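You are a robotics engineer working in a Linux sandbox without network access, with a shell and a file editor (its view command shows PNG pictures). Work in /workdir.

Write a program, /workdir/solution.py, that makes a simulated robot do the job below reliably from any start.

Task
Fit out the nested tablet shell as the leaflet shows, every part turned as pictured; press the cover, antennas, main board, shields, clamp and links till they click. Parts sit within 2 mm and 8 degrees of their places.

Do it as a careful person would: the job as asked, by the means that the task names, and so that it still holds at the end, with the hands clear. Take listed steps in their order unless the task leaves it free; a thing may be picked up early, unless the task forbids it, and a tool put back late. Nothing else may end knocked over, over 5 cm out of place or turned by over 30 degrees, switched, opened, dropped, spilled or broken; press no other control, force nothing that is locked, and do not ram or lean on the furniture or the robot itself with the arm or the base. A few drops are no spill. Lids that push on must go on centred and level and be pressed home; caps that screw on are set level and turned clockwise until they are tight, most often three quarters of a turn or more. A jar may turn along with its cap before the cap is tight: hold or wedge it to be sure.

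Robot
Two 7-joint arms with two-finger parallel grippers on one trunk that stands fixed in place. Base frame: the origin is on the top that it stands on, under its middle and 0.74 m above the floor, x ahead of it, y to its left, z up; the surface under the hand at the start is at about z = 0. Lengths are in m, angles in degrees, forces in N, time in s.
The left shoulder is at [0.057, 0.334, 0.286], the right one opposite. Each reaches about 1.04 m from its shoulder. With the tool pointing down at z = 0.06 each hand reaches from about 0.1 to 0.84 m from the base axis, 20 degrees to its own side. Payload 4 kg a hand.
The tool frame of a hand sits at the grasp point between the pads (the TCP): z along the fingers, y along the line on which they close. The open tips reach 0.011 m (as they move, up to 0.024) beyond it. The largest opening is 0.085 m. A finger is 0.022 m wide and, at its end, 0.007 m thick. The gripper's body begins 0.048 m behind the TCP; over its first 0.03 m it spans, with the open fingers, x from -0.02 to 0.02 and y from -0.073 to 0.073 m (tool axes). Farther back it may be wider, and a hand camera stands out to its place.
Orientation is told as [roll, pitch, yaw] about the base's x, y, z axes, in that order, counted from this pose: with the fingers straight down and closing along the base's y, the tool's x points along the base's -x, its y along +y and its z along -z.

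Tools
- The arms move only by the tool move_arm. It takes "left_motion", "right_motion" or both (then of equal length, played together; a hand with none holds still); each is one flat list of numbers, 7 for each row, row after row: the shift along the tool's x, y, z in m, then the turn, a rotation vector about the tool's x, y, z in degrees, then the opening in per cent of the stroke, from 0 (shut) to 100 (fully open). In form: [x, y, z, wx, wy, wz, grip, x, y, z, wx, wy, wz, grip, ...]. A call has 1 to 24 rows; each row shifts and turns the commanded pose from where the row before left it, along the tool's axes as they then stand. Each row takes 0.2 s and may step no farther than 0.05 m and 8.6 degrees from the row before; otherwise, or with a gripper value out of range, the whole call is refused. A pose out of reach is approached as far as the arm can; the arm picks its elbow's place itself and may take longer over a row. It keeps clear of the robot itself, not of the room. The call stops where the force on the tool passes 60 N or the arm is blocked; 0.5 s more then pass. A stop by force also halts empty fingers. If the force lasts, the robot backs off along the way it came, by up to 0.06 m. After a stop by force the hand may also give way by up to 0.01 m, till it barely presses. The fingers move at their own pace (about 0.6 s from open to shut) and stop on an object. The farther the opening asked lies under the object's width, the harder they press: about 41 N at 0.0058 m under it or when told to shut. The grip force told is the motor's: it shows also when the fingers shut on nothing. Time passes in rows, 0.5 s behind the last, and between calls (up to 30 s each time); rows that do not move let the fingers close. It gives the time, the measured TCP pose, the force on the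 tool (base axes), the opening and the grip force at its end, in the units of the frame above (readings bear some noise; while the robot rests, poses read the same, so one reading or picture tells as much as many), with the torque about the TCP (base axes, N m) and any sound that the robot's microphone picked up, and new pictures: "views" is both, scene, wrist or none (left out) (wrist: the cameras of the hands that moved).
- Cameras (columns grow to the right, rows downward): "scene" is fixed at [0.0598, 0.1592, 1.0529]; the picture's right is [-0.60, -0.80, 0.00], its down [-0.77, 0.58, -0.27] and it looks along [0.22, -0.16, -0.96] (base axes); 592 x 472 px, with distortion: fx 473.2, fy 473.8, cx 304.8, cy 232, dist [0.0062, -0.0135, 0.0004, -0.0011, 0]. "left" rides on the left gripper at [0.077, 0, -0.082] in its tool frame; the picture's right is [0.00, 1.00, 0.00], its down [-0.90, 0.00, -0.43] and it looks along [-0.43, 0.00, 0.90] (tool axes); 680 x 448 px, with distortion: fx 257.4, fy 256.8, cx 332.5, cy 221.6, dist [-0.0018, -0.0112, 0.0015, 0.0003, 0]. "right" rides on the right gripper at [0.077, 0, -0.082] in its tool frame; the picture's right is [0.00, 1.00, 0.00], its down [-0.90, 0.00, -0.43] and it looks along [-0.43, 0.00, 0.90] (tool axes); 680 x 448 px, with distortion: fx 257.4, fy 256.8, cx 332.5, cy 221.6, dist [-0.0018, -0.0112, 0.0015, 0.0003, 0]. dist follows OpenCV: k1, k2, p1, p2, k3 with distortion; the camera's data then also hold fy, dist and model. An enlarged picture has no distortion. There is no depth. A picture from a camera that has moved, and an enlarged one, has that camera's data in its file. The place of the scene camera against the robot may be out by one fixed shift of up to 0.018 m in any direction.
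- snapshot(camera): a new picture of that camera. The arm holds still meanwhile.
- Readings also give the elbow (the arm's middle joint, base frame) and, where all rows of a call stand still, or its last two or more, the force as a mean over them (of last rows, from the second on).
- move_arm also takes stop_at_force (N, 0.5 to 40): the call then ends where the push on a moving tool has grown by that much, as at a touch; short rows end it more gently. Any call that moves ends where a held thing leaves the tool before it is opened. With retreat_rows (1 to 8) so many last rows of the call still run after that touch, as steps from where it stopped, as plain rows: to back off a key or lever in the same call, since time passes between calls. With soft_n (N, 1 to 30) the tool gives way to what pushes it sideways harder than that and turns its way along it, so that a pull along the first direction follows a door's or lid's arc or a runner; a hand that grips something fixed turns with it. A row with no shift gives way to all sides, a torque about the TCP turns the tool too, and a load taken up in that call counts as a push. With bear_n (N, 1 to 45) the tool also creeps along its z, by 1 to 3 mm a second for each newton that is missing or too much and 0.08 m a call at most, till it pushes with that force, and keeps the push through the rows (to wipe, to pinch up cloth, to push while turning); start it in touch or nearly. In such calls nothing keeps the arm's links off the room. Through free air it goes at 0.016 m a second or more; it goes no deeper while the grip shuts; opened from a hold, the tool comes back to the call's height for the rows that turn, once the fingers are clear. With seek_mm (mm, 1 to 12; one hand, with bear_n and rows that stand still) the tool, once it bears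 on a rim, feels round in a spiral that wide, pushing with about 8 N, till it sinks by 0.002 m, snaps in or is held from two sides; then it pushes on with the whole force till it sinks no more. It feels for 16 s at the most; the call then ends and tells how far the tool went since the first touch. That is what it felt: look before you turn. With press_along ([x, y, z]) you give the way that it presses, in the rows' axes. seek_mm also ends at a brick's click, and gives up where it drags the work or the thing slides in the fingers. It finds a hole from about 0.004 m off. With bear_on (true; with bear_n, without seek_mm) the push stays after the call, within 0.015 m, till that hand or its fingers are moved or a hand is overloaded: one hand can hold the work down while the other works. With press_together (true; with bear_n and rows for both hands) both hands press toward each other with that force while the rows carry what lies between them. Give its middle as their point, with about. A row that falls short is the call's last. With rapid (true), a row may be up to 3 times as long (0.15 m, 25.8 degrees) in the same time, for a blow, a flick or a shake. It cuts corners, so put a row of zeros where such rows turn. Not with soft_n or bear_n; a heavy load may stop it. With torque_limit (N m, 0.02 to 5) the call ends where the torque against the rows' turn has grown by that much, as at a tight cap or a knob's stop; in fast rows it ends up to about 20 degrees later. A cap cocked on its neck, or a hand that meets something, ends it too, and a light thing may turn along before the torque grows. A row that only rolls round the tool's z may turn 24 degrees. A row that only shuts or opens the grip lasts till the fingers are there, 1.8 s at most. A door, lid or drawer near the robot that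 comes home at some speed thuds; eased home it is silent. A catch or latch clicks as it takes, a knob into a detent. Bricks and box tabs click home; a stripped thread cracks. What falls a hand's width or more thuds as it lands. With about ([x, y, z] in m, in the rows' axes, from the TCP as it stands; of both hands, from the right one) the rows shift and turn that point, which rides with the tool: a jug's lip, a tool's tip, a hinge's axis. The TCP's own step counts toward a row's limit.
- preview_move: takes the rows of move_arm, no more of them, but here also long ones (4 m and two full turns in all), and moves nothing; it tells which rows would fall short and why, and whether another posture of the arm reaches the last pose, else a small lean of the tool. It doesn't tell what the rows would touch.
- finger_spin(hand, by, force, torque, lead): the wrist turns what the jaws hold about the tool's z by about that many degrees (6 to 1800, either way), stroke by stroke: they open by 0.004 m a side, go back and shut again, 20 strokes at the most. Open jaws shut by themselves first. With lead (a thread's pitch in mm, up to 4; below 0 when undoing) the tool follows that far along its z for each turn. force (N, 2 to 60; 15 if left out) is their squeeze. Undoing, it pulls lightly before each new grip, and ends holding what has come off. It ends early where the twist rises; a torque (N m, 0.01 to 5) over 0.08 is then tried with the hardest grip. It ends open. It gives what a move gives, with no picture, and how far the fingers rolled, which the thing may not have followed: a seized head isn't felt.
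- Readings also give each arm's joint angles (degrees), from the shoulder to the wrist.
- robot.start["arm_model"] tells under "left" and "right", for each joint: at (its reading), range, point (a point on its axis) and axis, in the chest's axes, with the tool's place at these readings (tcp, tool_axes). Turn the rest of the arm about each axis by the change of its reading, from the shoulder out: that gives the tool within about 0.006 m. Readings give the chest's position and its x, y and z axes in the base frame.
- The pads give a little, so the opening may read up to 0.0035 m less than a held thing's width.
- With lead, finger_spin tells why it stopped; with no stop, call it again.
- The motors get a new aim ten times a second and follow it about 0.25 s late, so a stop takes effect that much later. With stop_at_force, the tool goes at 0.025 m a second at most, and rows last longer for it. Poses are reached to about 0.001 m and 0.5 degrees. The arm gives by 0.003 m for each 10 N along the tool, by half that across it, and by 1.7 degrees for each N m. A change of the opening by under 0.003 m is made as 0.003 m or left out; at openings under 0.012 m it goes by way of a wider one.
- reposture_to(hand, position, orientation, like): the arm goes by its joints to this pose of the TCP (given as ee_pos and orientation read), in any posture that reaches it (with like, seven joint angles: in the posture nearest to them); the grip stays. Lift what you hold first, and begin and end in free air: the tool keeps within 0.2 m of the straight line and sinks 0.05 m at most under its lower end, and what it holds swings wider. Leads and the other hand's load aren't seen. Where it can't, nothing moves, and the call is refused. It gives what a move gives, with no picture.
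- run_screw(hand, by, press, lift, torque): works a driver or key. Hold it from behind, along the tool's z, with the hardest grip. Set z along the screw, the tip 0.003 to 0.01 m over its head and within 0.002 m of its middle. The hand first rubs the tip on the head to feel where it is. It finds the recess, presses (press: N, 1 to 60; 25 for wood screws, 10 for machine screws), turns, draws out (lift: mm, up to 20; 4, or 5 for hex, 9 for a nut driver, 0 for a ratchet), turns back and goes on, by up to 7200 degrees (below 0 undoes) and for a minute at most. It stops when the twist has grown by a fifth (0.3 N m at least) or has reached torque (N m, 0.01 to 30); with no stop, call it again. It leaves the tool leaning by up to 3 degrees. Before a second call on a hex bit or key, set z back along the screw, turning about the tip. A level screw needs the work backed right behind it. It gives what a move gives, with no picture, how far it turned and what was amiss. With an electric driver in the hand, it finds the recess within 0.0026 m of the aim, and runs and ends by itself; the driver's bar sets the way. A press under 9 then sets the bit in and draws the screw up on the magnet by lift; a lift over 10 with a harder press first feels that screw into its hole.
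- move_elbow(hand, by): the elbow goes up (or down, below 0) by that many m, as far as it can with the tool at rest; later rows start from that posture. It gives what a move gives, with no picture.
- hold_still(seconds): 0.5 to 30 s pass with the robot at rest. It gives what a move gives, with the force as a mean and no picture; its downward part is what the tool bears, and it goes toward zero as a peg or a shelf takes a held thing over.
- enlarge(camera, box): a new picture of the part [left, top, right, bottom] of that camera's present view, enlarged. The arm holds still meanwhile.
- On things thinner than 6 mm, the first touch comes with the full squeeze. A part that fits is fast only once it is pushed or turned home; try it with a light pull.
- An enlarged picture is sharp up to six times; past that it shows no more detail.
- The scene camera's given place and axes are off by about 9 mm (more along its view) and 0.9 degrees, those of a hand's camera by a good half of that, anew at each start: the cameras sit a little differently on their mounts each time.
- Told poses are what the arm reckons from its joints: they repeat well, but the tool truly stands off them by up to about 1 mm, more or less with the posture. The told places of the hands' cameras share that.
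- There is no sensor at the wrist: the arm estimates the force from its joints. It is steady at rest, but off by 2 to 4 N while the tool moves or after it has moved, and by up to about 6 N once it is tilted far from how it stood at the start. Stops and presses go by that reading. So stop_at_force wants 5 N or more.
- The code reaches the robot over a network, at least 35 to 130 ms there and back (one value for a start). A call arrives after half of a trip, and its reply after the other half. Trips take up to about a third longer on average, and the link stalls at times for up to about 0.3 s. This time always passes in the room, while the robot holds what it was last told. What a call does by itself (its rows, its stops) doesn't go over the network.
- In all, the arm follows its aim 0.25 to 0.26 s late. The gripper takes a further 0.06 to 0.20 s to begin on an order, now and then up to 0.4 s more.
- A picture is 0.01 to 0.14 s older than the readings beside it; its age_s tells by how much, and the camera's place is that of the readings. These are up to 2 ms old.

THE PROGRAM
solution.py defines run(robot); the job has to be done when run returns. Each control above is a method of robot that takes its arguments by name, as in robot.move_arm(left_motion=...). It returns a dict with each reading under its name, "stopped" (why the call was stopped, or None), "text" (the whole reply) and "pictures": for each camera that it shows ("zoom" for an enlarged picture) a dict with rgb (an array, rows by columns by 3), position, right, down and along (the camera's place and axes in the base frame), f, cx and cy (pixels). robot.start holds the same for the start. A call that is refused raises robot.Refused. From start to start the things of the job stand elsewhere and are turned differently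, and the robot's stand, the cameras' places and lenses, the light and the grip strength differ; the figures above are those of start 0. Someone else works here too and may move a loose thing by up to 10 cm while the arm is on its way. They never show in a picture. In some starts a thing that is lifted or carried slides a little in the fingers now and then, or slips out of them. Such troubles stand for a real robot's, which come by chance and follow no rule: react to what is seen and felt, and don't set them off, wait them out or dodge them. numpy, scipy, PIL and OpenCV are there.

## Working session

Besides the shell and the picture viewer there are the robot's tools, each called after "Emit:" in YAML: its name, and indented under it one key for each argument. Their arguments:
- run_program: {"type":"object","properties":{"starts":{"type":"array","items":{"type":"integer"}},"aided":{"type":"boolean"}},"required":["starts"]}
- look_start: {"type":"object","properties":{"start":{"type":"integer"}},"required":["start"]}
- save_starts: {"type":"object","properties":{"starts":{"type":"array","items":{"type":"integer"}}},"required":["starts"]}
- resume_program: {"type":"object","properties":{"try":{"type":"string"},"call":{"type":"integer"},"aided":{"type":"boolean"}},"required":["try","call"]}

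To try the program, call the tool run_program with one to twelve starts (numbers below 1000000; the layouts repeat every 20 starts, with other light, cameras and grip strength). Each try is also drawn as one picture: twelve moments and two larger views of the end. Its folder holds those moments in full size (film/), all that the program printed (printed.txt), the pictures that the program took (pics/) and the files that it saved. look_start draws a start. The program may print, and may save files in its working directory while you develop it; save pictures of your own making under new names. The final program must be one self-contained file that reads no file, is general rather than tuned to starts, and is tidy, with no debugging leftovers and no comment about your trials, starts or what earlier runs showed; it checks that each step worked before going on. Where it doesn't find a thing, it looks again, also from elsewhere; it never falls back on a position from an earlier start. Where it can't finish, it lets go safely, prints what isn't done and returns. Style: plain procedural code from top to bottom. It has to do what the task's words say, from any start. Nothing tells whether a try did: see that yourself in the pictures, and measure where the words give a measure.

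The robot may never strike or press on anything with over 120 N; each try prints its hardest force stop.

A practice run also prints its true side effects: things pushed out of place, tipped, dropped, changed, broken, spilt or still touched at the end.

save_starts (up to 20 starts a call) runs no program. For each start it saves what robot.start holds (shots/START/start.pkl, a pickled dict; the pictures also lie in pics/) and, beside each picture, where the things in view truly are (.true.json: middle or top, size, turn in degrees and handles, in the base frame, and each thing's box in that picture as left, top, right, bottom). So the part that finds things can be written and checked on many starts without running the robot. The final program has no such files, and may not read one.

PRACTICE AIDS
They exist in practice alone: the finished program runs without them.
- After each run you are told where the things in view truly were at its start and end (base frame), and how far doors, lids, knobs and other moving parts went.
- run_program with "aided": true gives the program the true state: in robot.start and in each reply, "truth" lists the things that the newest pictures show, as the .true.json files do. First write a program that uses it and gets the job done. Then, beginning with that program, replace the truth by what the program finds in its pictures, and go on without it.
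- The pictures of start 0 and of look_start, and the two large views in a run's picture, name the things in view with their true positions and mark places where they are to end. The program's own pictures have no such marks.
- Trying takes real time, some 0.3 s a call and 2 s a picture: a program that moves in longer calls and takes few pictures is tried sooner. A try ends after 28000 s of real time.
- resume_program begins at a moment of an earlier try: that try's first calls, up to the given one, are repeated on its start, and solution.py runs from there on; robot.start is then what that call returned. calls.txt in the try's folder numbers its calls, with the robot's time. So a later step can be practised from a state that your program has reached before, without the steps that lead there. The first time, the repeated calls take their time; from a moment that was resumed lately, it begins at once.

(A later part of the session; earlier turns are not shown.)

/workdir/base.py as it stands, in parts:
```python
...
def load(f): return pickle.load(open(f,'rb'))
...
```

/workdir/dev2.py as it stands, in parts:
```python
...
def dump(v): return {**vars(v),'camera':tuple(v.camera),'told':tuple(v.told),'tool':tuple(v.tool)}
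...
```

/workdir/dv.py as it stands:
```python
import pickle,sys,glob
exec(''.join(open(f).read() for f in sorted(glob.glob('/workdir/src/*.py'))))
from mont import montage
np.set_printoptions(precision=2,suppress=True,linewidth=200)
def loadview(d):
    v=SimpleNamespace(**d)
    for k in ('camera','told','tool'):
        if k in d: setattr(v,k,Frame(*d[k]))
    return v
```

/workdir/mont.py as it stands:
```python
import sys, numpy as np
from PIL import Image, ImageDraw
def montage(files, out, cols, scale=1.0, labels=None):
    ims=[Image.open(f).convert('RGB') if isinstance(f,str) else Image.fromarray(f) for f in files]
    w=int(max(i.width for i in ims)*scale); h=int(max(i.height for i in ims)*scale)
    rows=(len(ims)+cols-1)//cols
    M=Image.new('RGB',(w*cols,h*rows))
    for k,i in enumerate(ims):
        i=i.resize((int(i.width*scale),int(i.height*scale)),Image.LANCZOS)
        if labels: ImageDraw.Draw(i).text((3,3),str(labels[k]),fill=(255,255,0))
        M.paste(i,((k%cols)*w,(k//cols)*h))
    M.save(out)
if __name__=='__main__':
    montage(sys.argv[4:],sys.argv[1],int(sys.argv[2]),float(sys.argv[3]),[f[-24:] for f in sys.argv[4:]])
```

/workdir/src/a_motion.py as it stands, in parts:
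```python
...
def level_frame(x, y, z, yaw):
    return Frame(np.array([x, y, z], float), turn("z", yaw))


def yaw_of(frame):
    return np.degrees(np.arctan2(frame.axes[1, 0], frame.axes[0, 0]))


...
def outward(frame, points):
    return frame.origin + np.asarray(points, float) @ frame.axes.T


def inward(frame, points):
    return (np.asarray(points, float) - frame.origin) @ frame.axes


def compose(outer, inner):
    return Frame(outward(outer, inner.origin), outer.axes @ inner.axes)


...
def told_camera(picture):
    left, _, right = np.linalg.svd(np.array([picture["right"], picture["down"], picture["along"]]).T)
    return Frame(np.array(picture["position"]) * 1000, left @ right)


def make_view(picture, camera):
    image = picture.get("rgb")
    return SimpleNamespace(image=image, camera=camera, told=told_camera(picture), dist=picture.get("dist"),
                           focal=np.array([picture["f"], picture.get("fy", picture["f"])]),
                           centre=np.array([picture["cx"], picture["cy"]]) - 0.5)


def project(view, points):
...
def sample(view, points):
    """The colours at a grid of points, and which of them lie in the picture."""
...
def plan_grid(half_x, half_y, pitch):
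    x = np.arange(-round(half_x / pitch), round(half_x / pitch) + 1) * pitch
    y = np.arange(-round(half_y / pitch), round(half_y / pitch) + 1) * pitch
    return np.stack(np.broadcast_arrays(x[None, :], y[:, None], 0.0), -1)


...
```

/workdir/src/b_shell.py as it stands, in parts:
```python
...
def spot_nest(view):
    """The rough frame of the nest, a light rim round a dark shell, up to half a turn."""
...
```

Emit:
run_program:
  starts: [1]
  aided: true

```text
start 1: the program crashed; ended at 7 s after 4 calls; force stops 0; side effects: none; picture: runs/013_start1/film.png
truly, at the start (base frame, m): kitted charging board middle [0.366, -0.322, 0.015], turned 72.0 degrees; vibration motor middle [0.226, -0.143, 0.016], turned -108.0 degrees; headphone jack middle [0.206, -0.203, 0.016], turned 164.0 degrees; volume key block middle [0.227, -0.292, 0.016], turned -22.0 degrees; rear camera middle [0.193, 0.344, 0.016], turned -77.0 degrees; front camera middle [0.182, 0.427, 0.016], turned -91.0 degrees; battery cell middle [0.336, -0.174, 0.015], turned -106.0 degrees; speaker box middle [0.279, -0.128, 0.016], turned -105.0 degrees; battery cell middle [0.296, -0.291, 0.015], turned -110.0 degrees; speaker box middle [0.263, -0.186, 0.016], turned -16.0 degrees; port cover middle [0.241, -0.24, 0.015], turned -111.0 degrees; ribbon clamp middle [0.225, 0.471, 0.016], turned -87.0 degrees; main board middle [0.33, 0.351, 0.015], turned -81.0 degrees; large shield middle [0.35, 0.43, 0.012], turned 7.0 degrees; small shield middle [0.342, 0.497, 0.012], turned -86.0 degrees; antenna middle [0.244, 0.336, 0.016], turned -80.0 degrees
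truly, at the end (base frame, m): kitted charging board middle [0.366, -0.322, 0.015], turned 72.0 degrees; vibration motor middle [0.226, -0.143, 0.016], turned -108.0 degrees; headphone jack middle [0.206, -0.203, 0.016], turned 164.0 degrees; volume key block middle [0.227, -0.292, 0.016], turned -22.0 degrees; rear camera middle [0.193, 0.344, 0.016], turned -77.0 degrees; front camera middle [0.182, 0.427, 0.016], turned -91.0 degrees; battery cell middle [0.336, -0.174, 0.015], turned -106.0 degrees; speaker box middle [0.279, -0.128, 0.016], turned -105.0 degrees; battery cell middle [0.296, -0.291, 0.015], turned -110.0 degrees; speaker box middle [0.263, -0.186, 0.016], turned -16.0 degrees; port cover middle [0.241, -0.24, 0.015], turned -111.0 degrees; ribbon clamp middle [0.225, 0.471, 0.016], turned -87.0 degrees; main board middle [0.33, 0.351, 0.015], turned -81.0 degrees; large shield middle [0.35, 0.43, 0.012], turned 7.0 degrees; small shield middle [0.342, 0.497, 0.012], turned -86.0 degrees; antenna middle [0.244, 0.336, 0.016], turned -80.0 degrees
00003), lean=0.0)
time: 5.8
left_ee_pos: [0.449, 0.4376, 0.2696]
left_orientation: [0.1, -0.1, 0.1]
left_contact_force: [0.1, 0.0, 0.0]
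left_mean force: [0.09, -0.03, -0.07]
left_moment: [-0.01, 0.01, 0.01]
left_finger_gap: 0.0851
left_gripper_force: 0.1
left_joint angles: [26.9, 21.0, 58.7, 97.4, -18.7, 72.2, -144.2]
left_elbow: [0.2029, 0.2672, 0.677]
right_ee_pos: [0.2365, -0.5831, 0.2998]
right_orientation: [0.9, -1.2, -146.5]
right_contact_force: [11.5, 30.6, 0.8]
right_mean force: [11.84, 30.84, 0.63]
right_moment: [-1.25, 0.54, 1.7]
right_finger_gap: 0.0836
right_gripper_force: 0.0
right_joint angles: [-27.5, 0.0, 27.0, 108.1, 1.2, 71.1, 87.5]
right_elbow: [0.0599, -0.3371, 0.7069]
chest position: [-0.0, 0.0001, 0.2858]
chest axes: [[1.0, 0.0, -0.0001], [0.0, 1.0, -0.0003], [0.0001, 0.0003, 1.0]]
time: 6.5
left_ee_pos: [0.449, 0.4376, 0.2696]
left_orientation: [0.1, -0.1, 0.1]
left_contact_force: [0.0, -0.1, -0.2]
left_mean force: [0.09, -0.04, -0.07]
left_moment: [-0.01, 0.0, 0.01]
left_finger_gap: 0.0851
left_gripper_force: 0.0
left_joint angles: [26.9, 21.0, 58.7, 97.4, -18.7, 72.2, -144.2]
left_elbow: [0.2029, 0.2672, 0.677]
right_ee_pos: [0.2365, -0.5831, 0.2998]
right_orientation: [0.9, -1.2, -146.6]
right_contact_force: [11.5, 30.6, 0.7]
right_mean force: [11.5, 30.63, 0.67]
right_moment: [-1.24, 0.54, 1.69]
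right_finger_gap: 0.0836
right_gripper_force: 0.0
right_joint angles: [-27.5, 0.0, 27.0, 108.1, 1.2, 71.1, 87.5]
right_elbow: [0.0599, -0.3371, 0.7069]
right joints allow a turn about the tool's z of: [260.0, -80.0]
chest position: [-0.0, 0.0001, 0.2858]
chest axes: [[1.0, 0.0, -0.0001], [0.0, 1.0, -0.0003], [0.0001, 0.0003, 1.0]]
Traceback (most recent call last):
  File "solution.py", line 471, in run
    r=move(hand,Pose(np.array([200,-300,40.]),180)); print(r['text']); print(r['stopped'])
  File "solution.py", line 193, in move
    return send(hand, frames, **options)
  File "solution.py", line 170, in send
    reply = hand.robot.move_arm(**motion, views="none", **options)
Refused: row 12 steps farther than a row can; nothing moved
```

View /workdir/runs/013_start1/film.png

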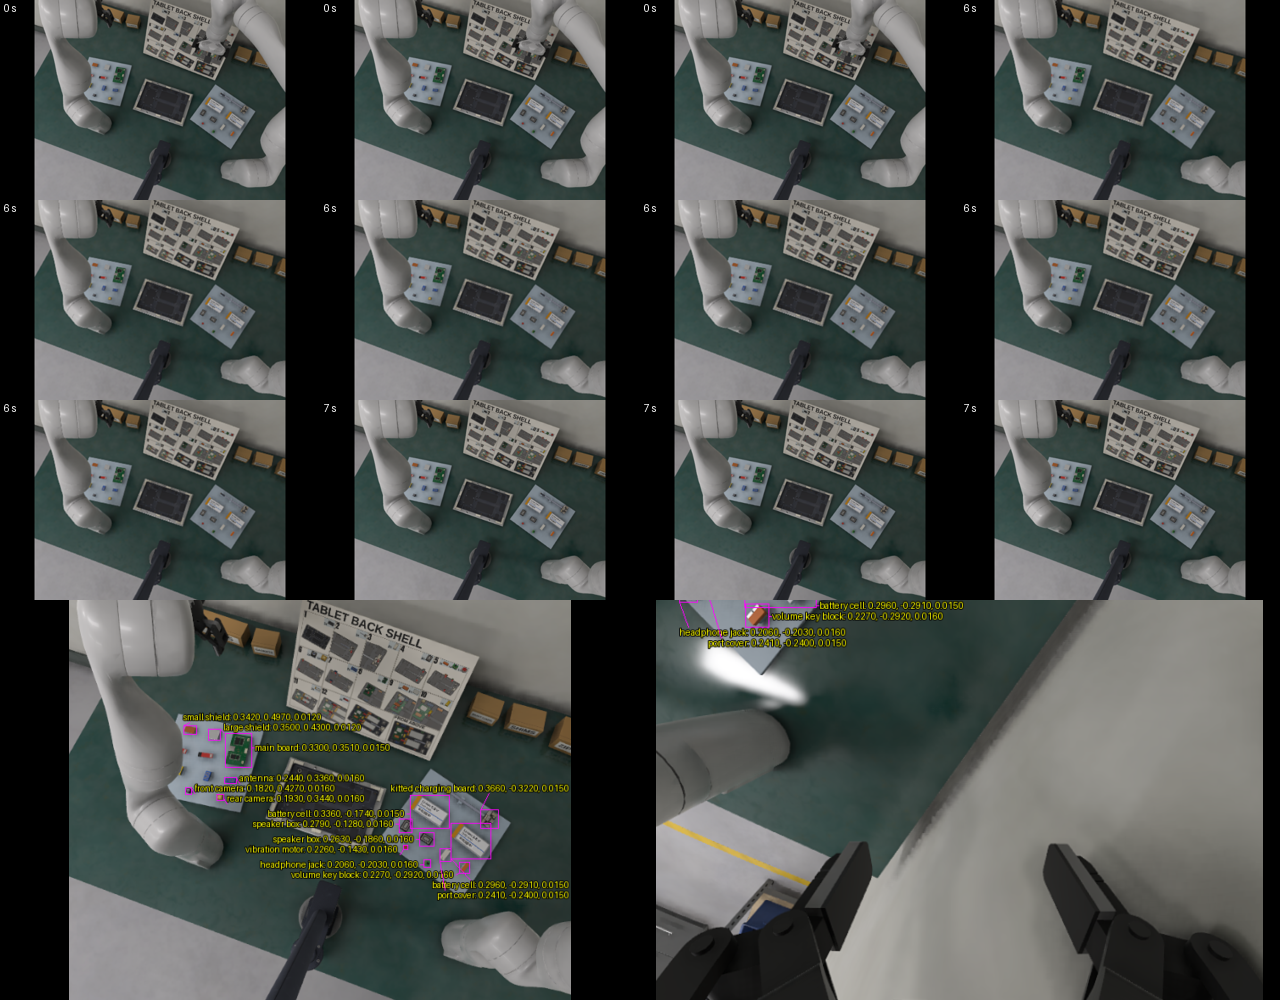

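```bash
cd /workdir && head -c 2500 runs/013_start1/printed.txt; ls shots/1 shots/1/pics runs/013_start1/film
```

```text
time: 4.7
left_ee_pos: [0.4489, 0.4377, 0.2696]
left_orientation: [0.1, -0.1, 0.1]
left_contact_force: [0.1, 0.0, -0.2]
left_moment: [-0.02, 0.02, 0.01]
left_finger_gap: 0.0851
left_gripper_force: 0.1
left_joint angles: [26.9, 21.0, 58.7, 97.4, -18.7, 72.2, -144.2]
left_elbow: [0.2029, 0.2672, 0.677]
right_ee_pos: [0.2371, -0.5827, 0.3]
right_orientation: [0.7, -0.6, -146.9]
right_contact_force: [10.7, 32.5, 0.7]
right_moment: [-1.43, 0.26, 1.9]
right_finger_gap: 0.0836
right_gripper_force: 0.1
right_joint angles: [-27.8, 0.1, 27.2, 107.9, 0.6, 71.3, 87.9]
right_elbow: [0.0611, -0.337, 0.7069]
right joints allow a turn about the tool's z of: [260.0, -80.0]
chest position: [-0.0, 0.0001, 0.2858]
chest axes: [[1.0, 0.0001, -0.0001], [-0.0001, 1.0, -0.0003], [0.0001, 0.0003, 1.0]]
None Frame(origin=array([ 232., -595.,  300.]), axes=array([[ 0.87,  0.5 ,  0.  ],
       [ 0.5 , -0.87,  0.  ],
       [ 0.  ,  0.  , -1.  ]])) Pose(position=array([ 232., -595.,  300.]), yaw=np.float64(210.00000000000003), lean=0.0)
time: 5.8
left_ee_pos: [0.449, 0.4376, 0.2696]
left_orientation: [0.1, -0.1, 0.1]
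left_contact_force: [0.1, 0.0, 0.0]
left_mean force: [0.09, -0.03, -0.07]
left_moment: [-0.01, 0.01, 0.01]
left_finger_gap: 0.0851
left_gripper_force: 0.1
left_joint angles: [26.9, 21.0, 58.7, 97.4, -18.7, 72.2, -144.2]
left_elbow: [0.2029, 0.2672, 0.677]
right_ee_pos: [0.2365, -0.5831, 0.2998]
right_orientation: [0.9, -1.2, -146.5]
right_contact_force: [11.5, 30.6, 0.8]
right_mean force: [11.84, 30.84, 0.63]
right_moment: [-1.25, 0.54, 1.7]
right_finger_gap: 0.0836
right_gripper_force: 0.0
right_joint angles: [-27.5, 0.0, 27.0, 108.1, 1.2, 71.1, 87.5]
right_elbow: [0.0599, -0.3371, 0.7069]
chest position: [-0.0, 0.0001, 0.2858]
chest axes: [[1.0, 0.0, -0.0001], [0.0, 1.0, -0.0003], [0.0001, 0.0003, 1.0]]
time: 6.5
left_ee_pos: [0.449, 0.4376, 0.2696]
left_orientation: [0.1, -0.1, 0.1]
left_contact_force: [0.0, -0.1, -0.2]
left_mean force: [0.09, -0.04, -0.07]
left_moment: [-0.01, 0.0, 0.01]
left_finger_gap: 0.0851
left_gripper_force: 0.0
left_joint angles: [26.9, 21.0, 58.7, 97.4, -18.7, 72.2, -144.2]
left_elbow: [0.2029, 0.2672, 0.677]
right_ee_pos: [0.2365, -0.5831, 0.2998]
right_orientation: [0.9, -1.2, -146.6]
right_contact_force: [11.5, 30.6, 0.7]
right_mean force: [11.5, 30.63, 0.67]
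right_moment: [-1.24, 0.54, 1.69]
right_finger_gap: 0.0836
right_gripper_force: 0.0
right_joint angles: [-27.5, 0.0, 27.0, 108.1, 1.2, 71.1, 87.5]
right_elbow: [0.0599, -0.3371, 0.7069runs/013_start1/film:
00_0s.png
01_0s.png
02_0s.png
03_6s.png
04_6s.png
05_6s.png
06_6s.png
07_6s.png
08_6s.png
09_7s.png
10_7s.png
11_7s.png

shots/1:
pics
start.pkl

shots/1/pics:
000_left.json
000_left.png
000_left.true.json
000_right.json
000_right.png
000_right.true.json
000_scene.json
000_scene.png
000_scene.true.json
```

```bash
cd /workdir; python3 - <<'EOF'
from mont import montage
montage([f'shots/{s}/pics/000_scene.png' for s in range(20)],'v/a.png',5,0.66,list(range(20)))
EOF
```

```text
(no output)
```

View /workdir/v/a.png

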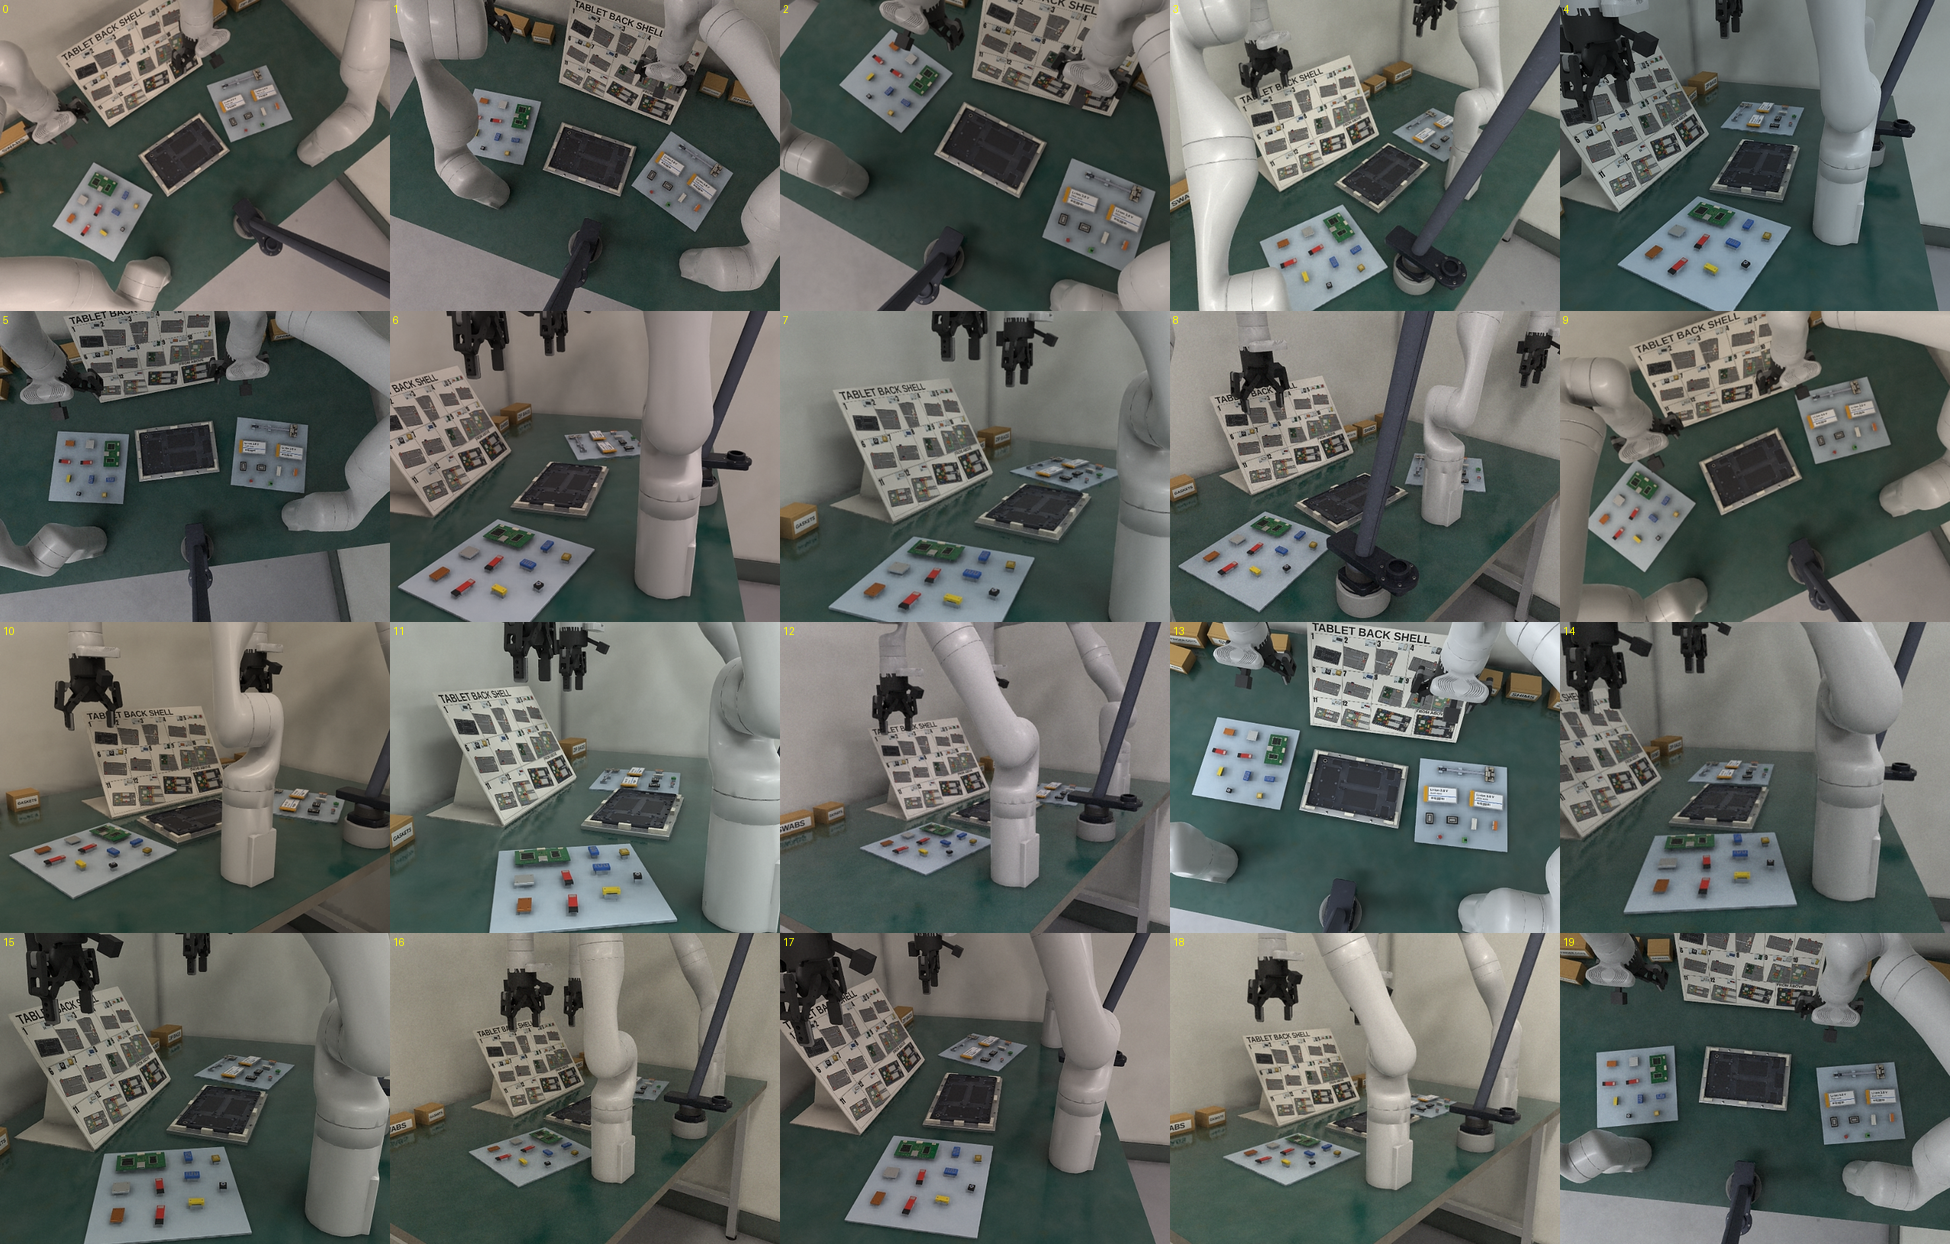

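```bash
cd /workdir && cat > t1.py <<'EOF'
from dv import *
ims=[]
for s in range(20):
    d=pickle.load(open(f'shots/{s}/start.pkl','rb'))
    g=plan_grid(1200,600,5.0)
    G=np.stack([-g[...,1]+400,-g[...,0],g[...,2]],-1)
    im=np.zeros(G.shape,np.float32)
    for n in ('scene','left','right'):
        p=d['pictures'][n]; v=make_view(p,told_camera(p))
        c,ins=sample(v,G)
        ins&=inward(v.camera,G)[...,2]>10
        if n!='scene':
            ins&=project(v,G)[...,1]<250
        im[ins]=c[ins]
    im=im.astype(np.uint8)
    for y in (-1000,-750,-500,0,500,750,1000):
        cv2.line(im,(240-y//5,0),(240-y//5,240),(255,255,0) if y%500==0 else (255,0,0),1)
    ims.append(im)
montage(ims,'v/a.png',4,1,list(range(20)))
EOF
python3 t1.py
```

```text
(no output)
```

View /workdir/v/a.png

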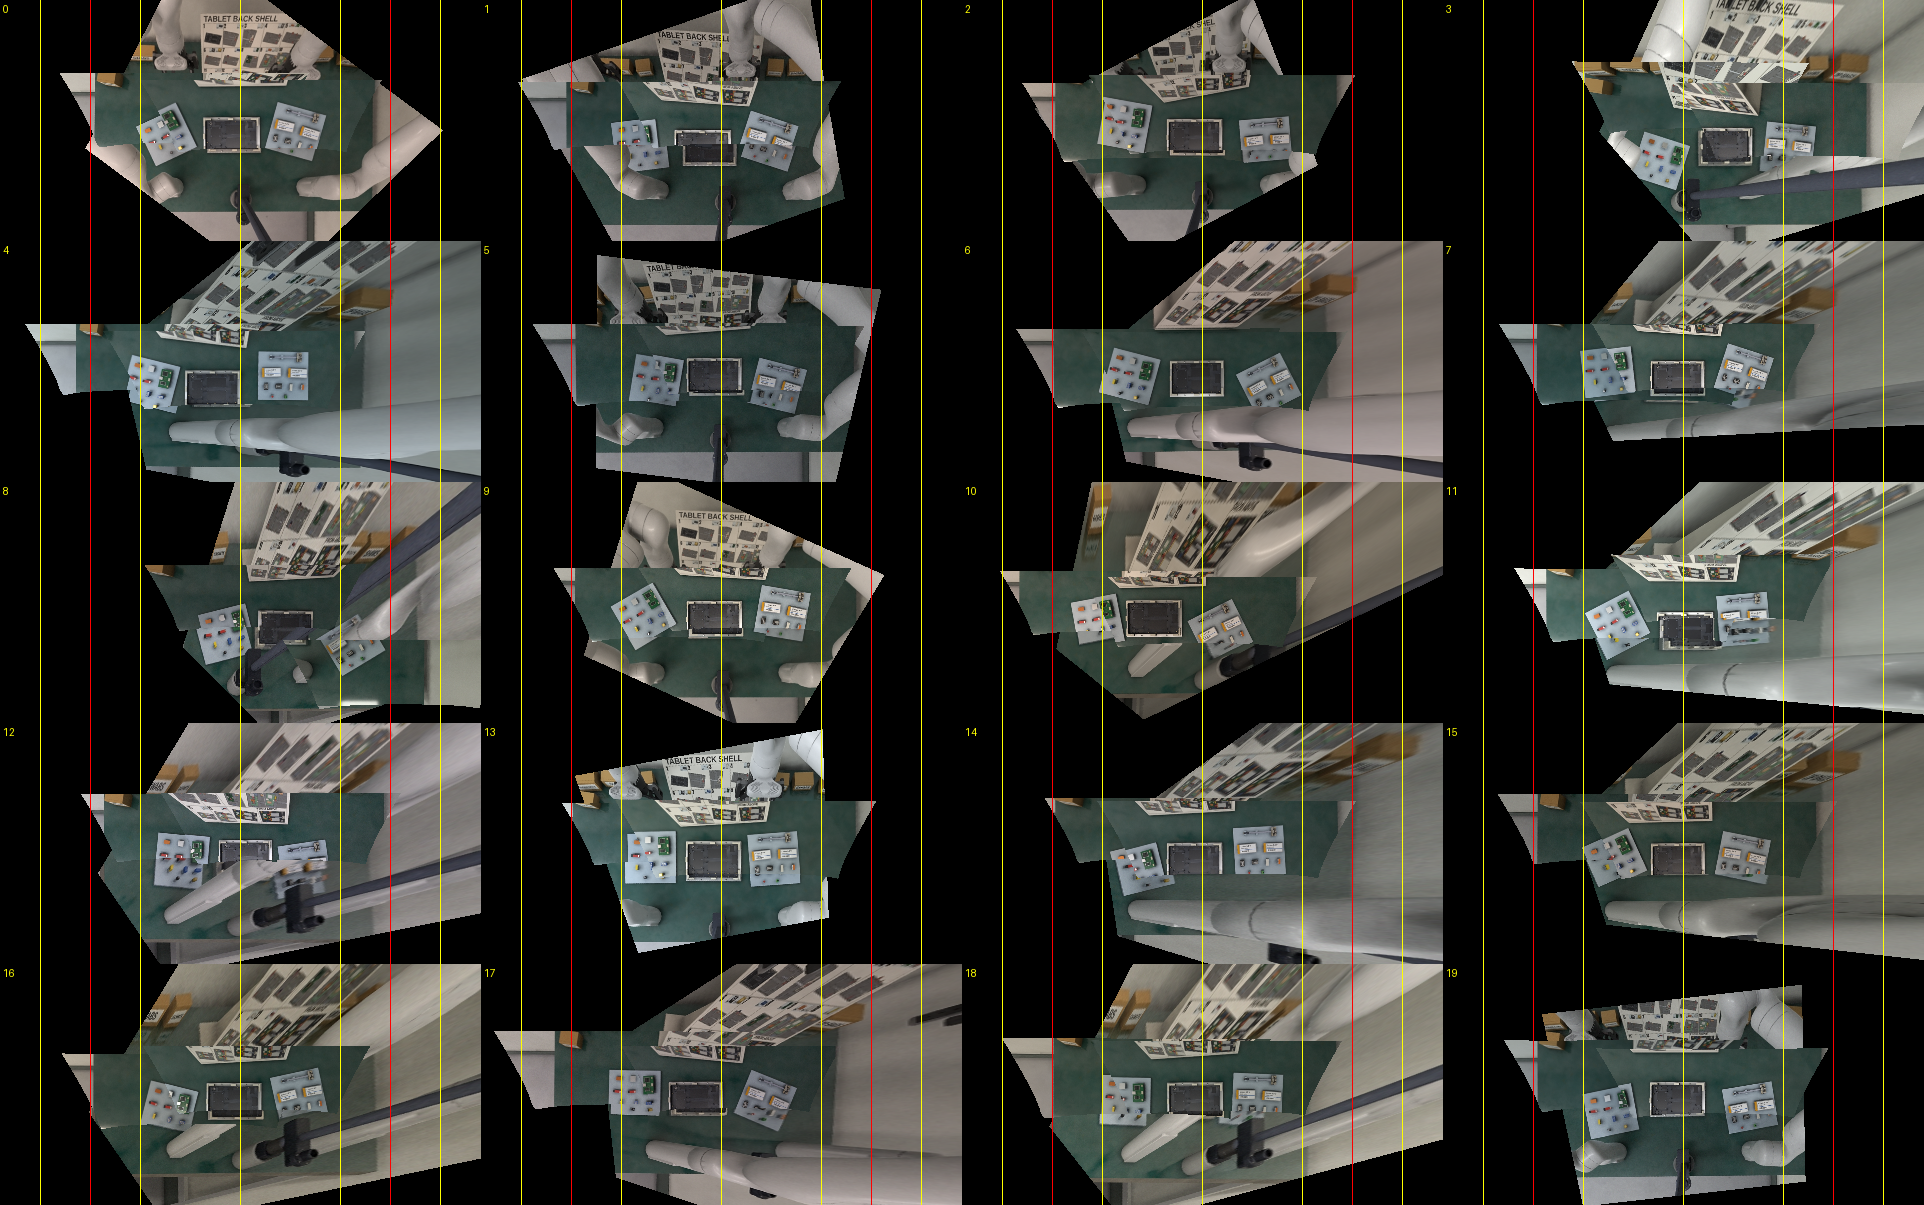

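```bash
cd /workdir; cat > t2.py <<'EOF'
from dv import *
import json
LAY={'main board':[('rearcam',-15,-136,4),('frontcam',-99,-133,-10),('clamp',-135,-84,-6),('main',0,0,0),('lsh',-75,33,88),('ssh',-143,35,-5),('ant1',0,-87,1),('ant2',-61,-87,88),('link1',-82,-31,2),('link2',-153,-28,-6)]}
SEAT=dict(rearcam=(-96,59),frontcam=(-96,-59),clamp=(-37,0),main=(-73,0),lsh=(-77,24),ssh=(-77,-24),ant1=(-62,59),ant2=(-62,-59),link1=(-37,31),link2=(-37,-31),
 chg=(102.5,0),motor=(48,-62),jack=(48,63),keys=(-16,63),cell1=(19,31),cell2=(19,-31),spk1=(90,53),spk2=(90,-53),cover=(106,0))
F0=level_frame(401,-368,0,74)
LAY['kitted charging board']=[(n,*inward(F0,[x,y,0])[:2],yw-74) for n,x,y,yw in (('chg',401,-368,74),('motor',255,-193,-106),('jack',237,-254,166),('keys',261,-342,-20),('cell1',366,-220,-104),('cell2',330,-339,-108),('spk1',308,-177,-103),('spk2',293,-235,-14),('cover',273,-290,-109))]
SH={'L':np.array([58,334.5]),'R':np.array([60,-335])}
allp={}
for s in range(20):
    d=pickle.load(open(f'shots/{s}/start.pkl','rb'))
    nest=None
    for n in ('scene','left','right'):
        p=d['pictures'][n]; v=make_view(p,told_camera(p))
        if n=='scene':
            v2=SimpleNamespace(**vars(v))
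            pitch=2.0
        try: r=spot_nest(v) if n!='scene' else None
        except Exception as e: r=None
        if r is not None: nest=r
    T={}
    for f in glob.glob(f'shots/{s}/**/*.true.json',recursive=True):
        j=json.load(open(f)); j=j if isinstance(j,list) else j.get('things',j)
        for t in j: T[t['name']]=t
    if nest is None:
        # fall back on the picture read by eye
        nest=level_frame(*{3:(269,-220),8:(272,-225),10:(320,240)}.get(s,(320,30)),13.5,-90)
        tag='?'
    else: tag=''
    o=[]
    allp[s]={'shell':tuple(nest)}
    for ref,lst in LAY.items():
        t=T[ref]; F=level_frame(t['centre'][0]*1000,t['centre'][1]*1000,0,t['yaw'])
        for n,x,y,yw in lst:
            p=outward(F,[x,y,0])[:2]; q=outward(nest,[*SEAT[n],0])[:2]
            allp[s][n]=(p,t['yaw']+yw)
            rp={k:np.linalg.norm(p-v) for k,v in SH.items()}; rq={k:np.linalg.norm(q-v) for k,v in SH.items()}
            ok=[k for k in SH if 245<rp[k]<705 and 245<rq[k]<705]
            if not ok: o.append('%s(p%d/%d q%d/%d)'%(n,rp['L'],rp['R'],rq['L'],rq['R']))
            elif ('L' if ref=='main board' else 'R') not in ok: o.append('%s:x%d'%(n,min(rp.values())))
    print(s,tag,nest.origin[:2].round(),round(yaw_of(nest)),*o)
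pickle.dump(allp,open('v/layouts.pkl','wb'))
EOF
python3 t2.py
```

```text
0  [488.  43.] -90 rearcam:x219 frontcam:x172 clamp(p209/757 q500/596) ant2:x230 motor:x241 jack:x194 keys(p706/201 q565/629) cover:x217
1 ? [320.  30.] -90 rearcam:x135 frontcam(p156/772 q291/502) clamp(p216/823 q374/478) ant1:x186 ant2(p187/753 q316/471) jack:x197 keys:x172 cell2:x240 cover:x204
2  [319.  37.] -90 rearcam:x221 motor:x145 jack:x134 keys(p763/200 q428/504) spk1:x200 spk2:x184 cover(p710/181 q480/371)
3  [ 276. -222.] -90 frontcam:x194 clamp:x204 link2(p244/544 q552/237) chg(p987/395 q694/215) motor(p806/168 q624/166) jack(p867/217 q666/286) cell2(p952/332 q605/207) spk1(p789/189 q701/269) spk2(p847/224 q667/164) cover(p902/263 q697/215)
4  [265. 137.] -90 rearcam(p145/745 q284/626) frontcam(p209/828 q179/586) main(p260/737 q241/582) ssh(p358/884 q218/578) ant1(p179/729 q298/595) ant2(p212/790 q200/553) link2(p318/886 q237/537) jack:x210 keys:x222 cover:x236
5  [327.  31.] -90 rearcam:x153 frontcam(p160/713 q295/506) clamp(p218/755 q378/483) ant1:x205 ant2:x199 motor:x184 jack:x132 keys:x137 cell2(p709/206 q400/419) spk1:x234 spk2:x190 cover:x152
6  [314.  26.] -90 rearcam:x171 frontcam(p205/765 q289/497) ant1:x218 ant2(p230/730 q315/465) motor:x112 jack(p722/144 q478/445) keys(p788/232 q432/492) cell1:x224 spk1:x154 spk2:x168 cover(p736/194 q487/360)
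7  [315.  27.] -90 rearcam:x212 frontcam(p207/749 q289/498) motor:x241 jack:x198 keys(p732/213 q432/494) cover:x225
8  [ 273. -222.] -90 chg(p947/347 q692/212) motor(p902/233 q623/164) cell1(p847/204 q625/261) cell2(p963/329 q603/204) spk1(p853/187 q699/266) spk2(p906/245 q666/161) cover(p960/303 q696/212)
9  [319.  30.] -90 rearcam:x235 frontcam(p190/718 q290/502) clamp(p226/778 q373/478) motor:x228 jack:x195 keys(p744/226 q433/498) cover:x229
10  [318. 235.] -90 rearcam(p200/796 q319/737) frontcam(p246/874 q201/695) ssh(p410/988 q237/687) ant1(p243/804 q321/707) ant2(p264/858 q204/662) link2(p362/967 q237/648) jack:x221 keys:x233
11  [427. -52.] -90 rearcam:x212 frontcam:x148 clamp(p171/711 q508/487) ant2:x208 link1(p242/712 q531/511) link2(p220/763 q486/464) motor:x183 jack:x169 keys(p755/227 q569/524) spk1:x238 spk2:x221 cover:x214
12  [330. -27.] -90 rearcam:x189 frontcam:x173 clamp(p225/728 q423/437) ant1:x240 ant2:x222 motor:x124 jack:x117 keys(p764/190 q481/464) cell1:x235 cell2(p751/241 q450/374) spk1:x179 spk2:x165 cover(p711/166 q541/337)
13  [322.  38.] -90 rearcam:x199 frontcam(p190/718 q286/510) clamp(p244/768 q370/486) ant2:x237 motor:x208 jack:x182 keys(p721/226 q430/506) spk2:x239 cover:x222
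14  [475.  35.] -90 rearcam:x173 frontcam:x119 clamp(p155/710 q493/581) ant1:x216 ant2:x178 link1:x219 link2(p210/753 q467/559) motor:x228 jack:x209
15  [313.  24.] -90 rearcam:x230 frontcam:x181 clamp(p214/747 q373/470) ant2:x239 motor:x219 jack:x179 keys(p725/201 q433/490) spk2:x238 cover:x209
16  [318.  30.] -90 rearcam:x120 frontcam(p153/745 q290/501) clamp(p213/781 q373/477) ant1:x169 ant2(p177/707 q315/470) link1(p237/732 q395/494) motor:x193 jack:x189 spk2:x237 cover(p707/237 q486/365)
17  [325. 123.] -90 rearcam(p203/736 q345/641) frontcam(p236/818 q237/591) jack:x217 keys:x181 cover:x218
18  [321.  36.] -90 rearcam:x168 frontcam(p178/747 q287/508) clamp(p236/795 q370/484) ant1:x219 ant2(p216/723 q312/477) motor:x214 jack:x181 keys(p720/214 q431/504) spk2:x239 cover:x216
19  [483.  23.] -90 rearcam:x136 frontcam(p115/709 q424/581) clamp(p169/762 q505/578) ant1:x186 ant2:x164 link1(p217/739 q532/601) link2(p228/802 q480/556) motor:x120 jack:x121 keys(p773/198 q570/613) cell1:x233 spk1:x173 spk2:x165 cover(p720/171 q595/492)
```

```bash
cd /workdir; cat > t1.py <<'EOF'
from dv import *
ims=[];lab=[]
small=['vibration motor','headphone jack','volume key block','rear camera','front camera','speaker box','port cover','ribbon clamp','large shield','small shield','antenna','battery link']
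for name in small:
  k=0
  for s in (0,2,5):
    d=pickle.load(open(f'runs/012_start{s}/data.pkl','rb'))
    for i,kind,h,v in d['close']:
        n,c,yaw,size=d['parts'][i]
        if n!=name or kind!=0 or k>=2: continue
        v=loadview(v)
        F=level_frame(c[0],c[1],13+size[2] if 'shield' not in n else 14,yaw)
        col,ins=sample(v,outward(F,plan_grid(22,18,0.1)[::-1]))
        ims.append(col.astype(np.uint8)); lab.append(f'{n} s{s} {h}');k+=1
montage(ims,'v/a.png',4,1,lab)
EOF
python3 t1.py
```

```text
(no output)
```

View /workdir/v/a.png

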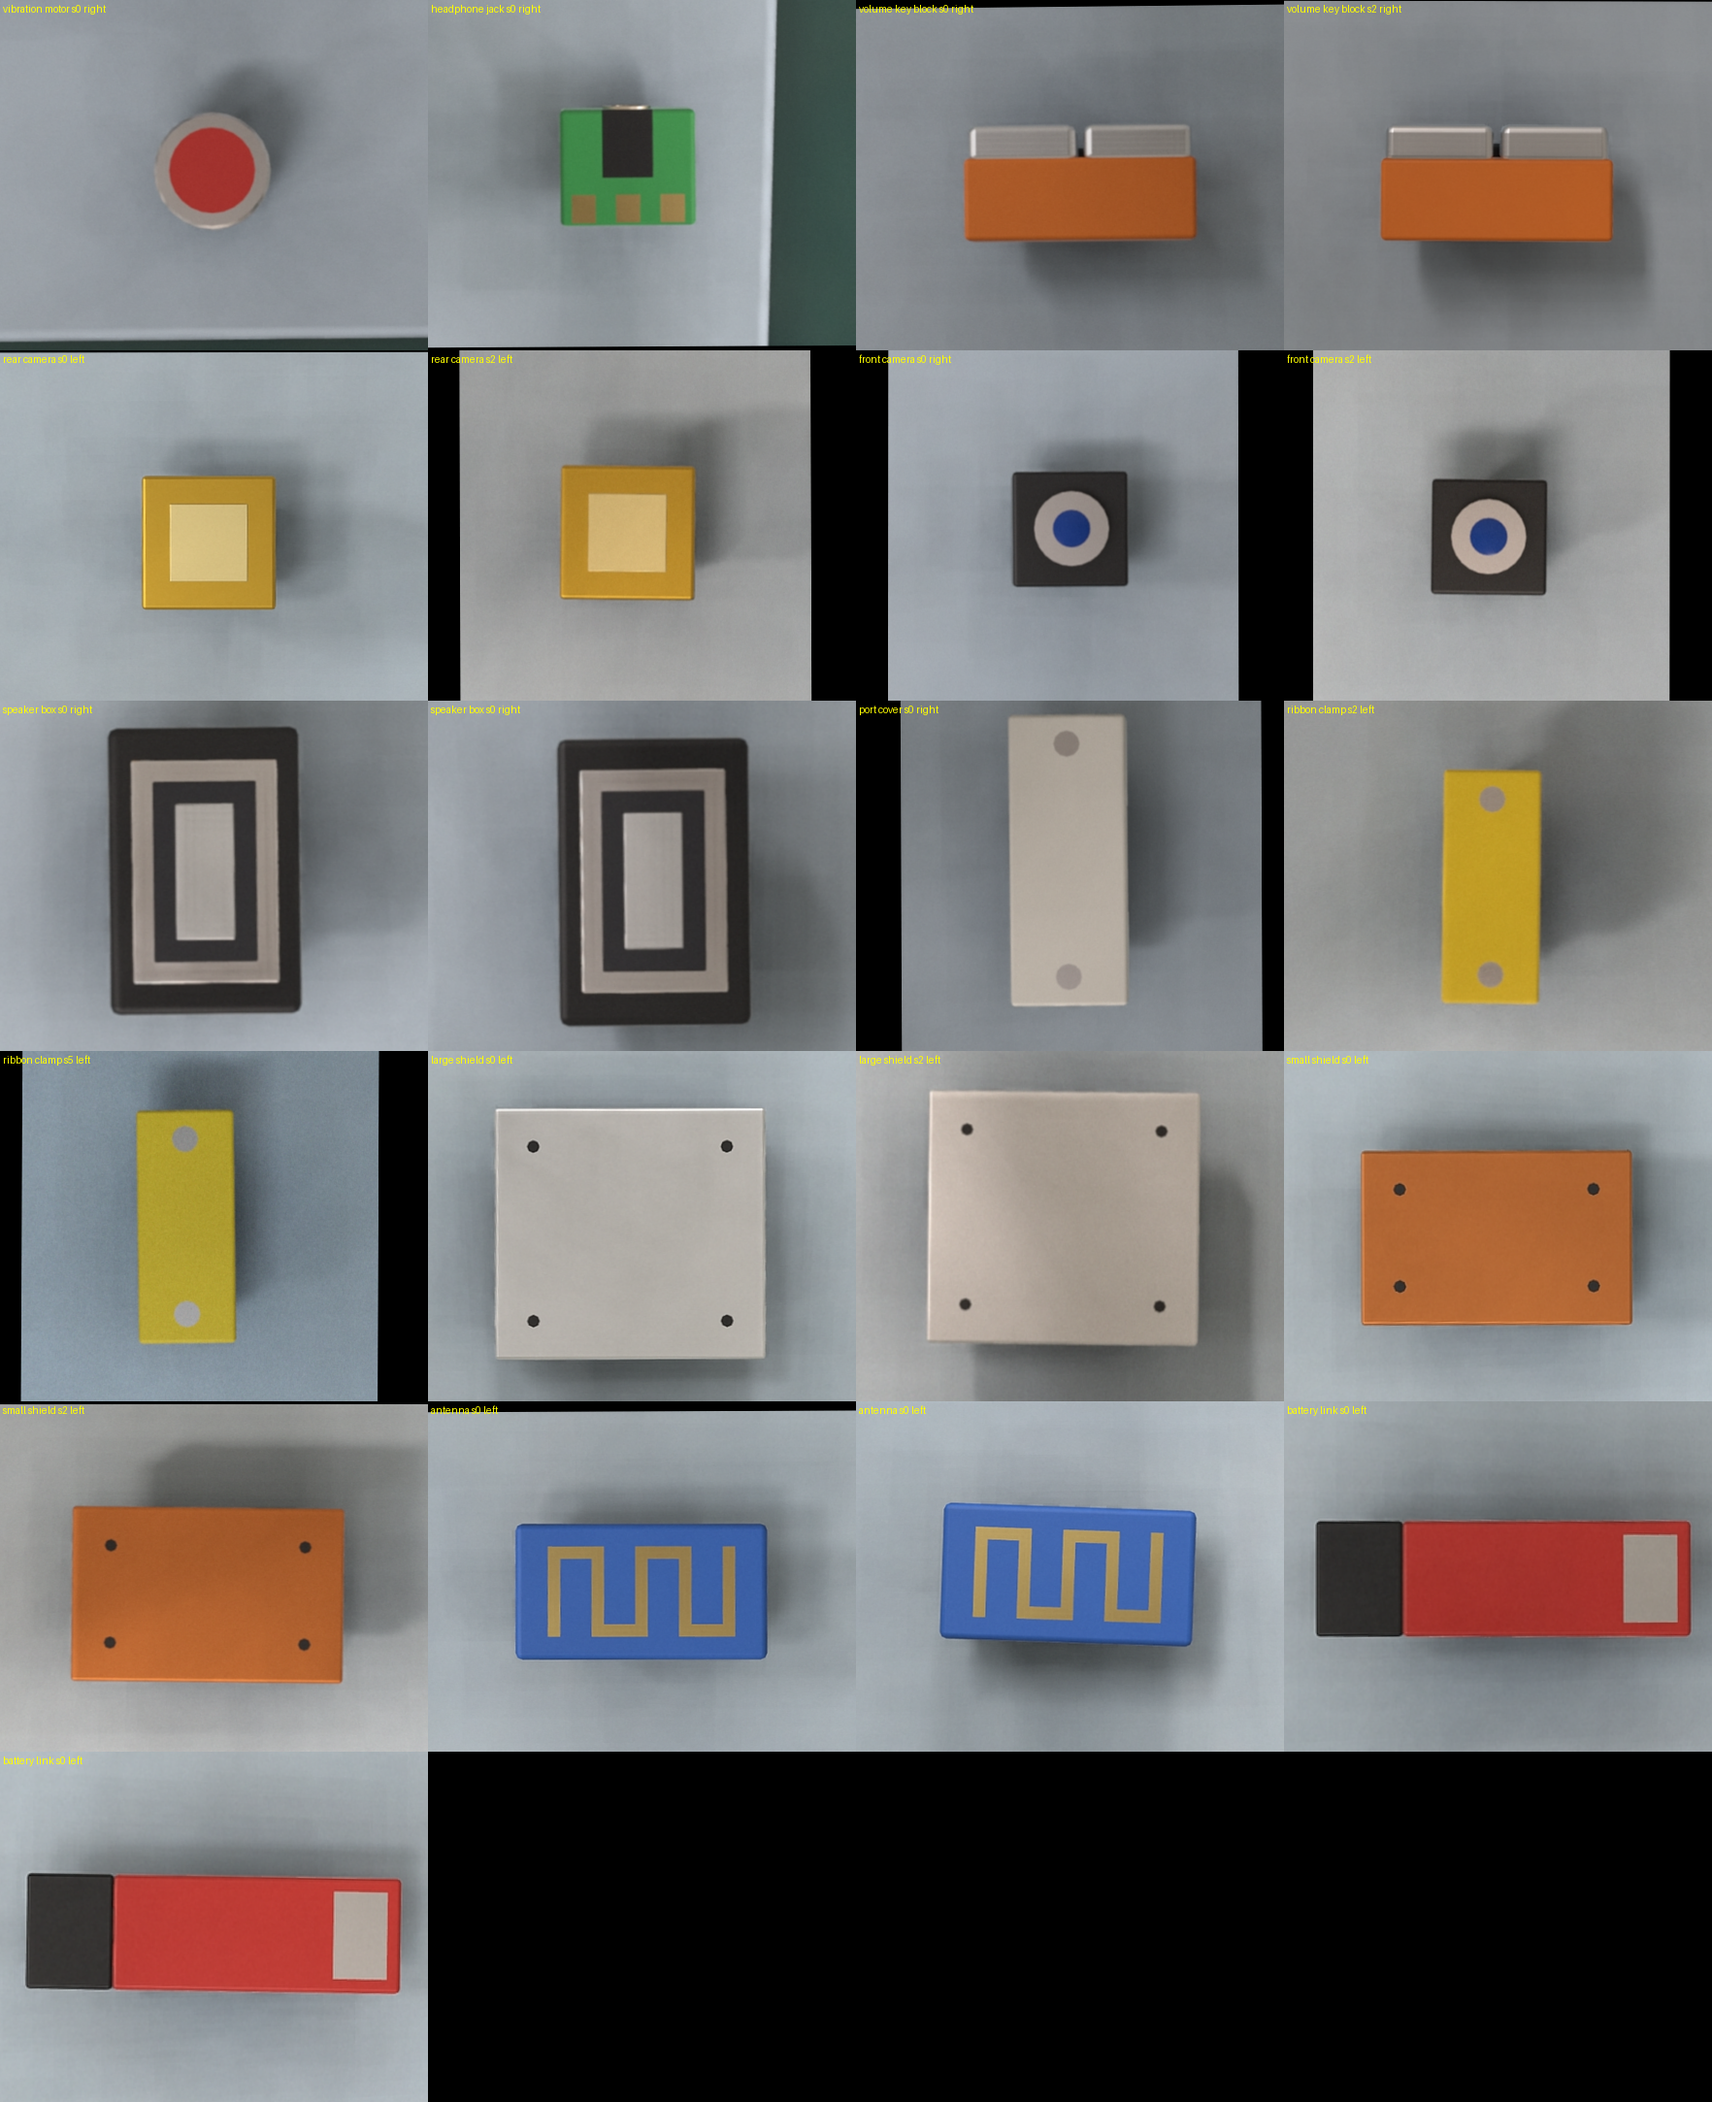

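```bash
cd /workdir && cat > t1.py <<'EOF'
from dv import *
ims=[];lab=[]
for name in ['kitted charging board','main board','battery cell']:
  k=0
  for s in (2,5):
    d=pickle.load(open(f'runs/012_start{s}/data.pkl','rb'))
    for i,kind,h,v in d['close']:
        n,c,yaw,size=d['parts'][i]
        if n!=name or kind!=0 or k>=2: continue
        v=loadview(v)
        F=level_frame(c[0],c[1],13+size[2]-(1.5 if 'board' in n else 0),yaw+(90 if 'main' in n else 0))
        if 'charg' in n: g=plan_grid(24,14,0.05)[::-1]; F=compose(F,level_frame(0,0,0,90))
        else: g=plan_grid(48,28,0.1)[::-1]
        col,ins=sample(v,outward(F,g))
        ims.append(col.astype(np.uint8)); lab.append(f'{n} s{s} {h}');k+=1
montage(ims,'v/a.png',2,1,lab)
ims=[];lab=[];seen=set()
for s in (0,2,5):
    d=pickle.load(open(f'runs/012_start{s}/data.pkl','rb'))
    for i,kind,h,v in d['close']:
        n,c,yaw,size=d['parts'][i]
        if kind!=1 or n in seen: continue
        seen.add(n); ims.append(v['image']); lab.append(f'{n} s{s} {h}')
montage(ims,'v/b.png',4,0.72,lab)
EOF
python3 t1.py
```

```text
(no output)
```

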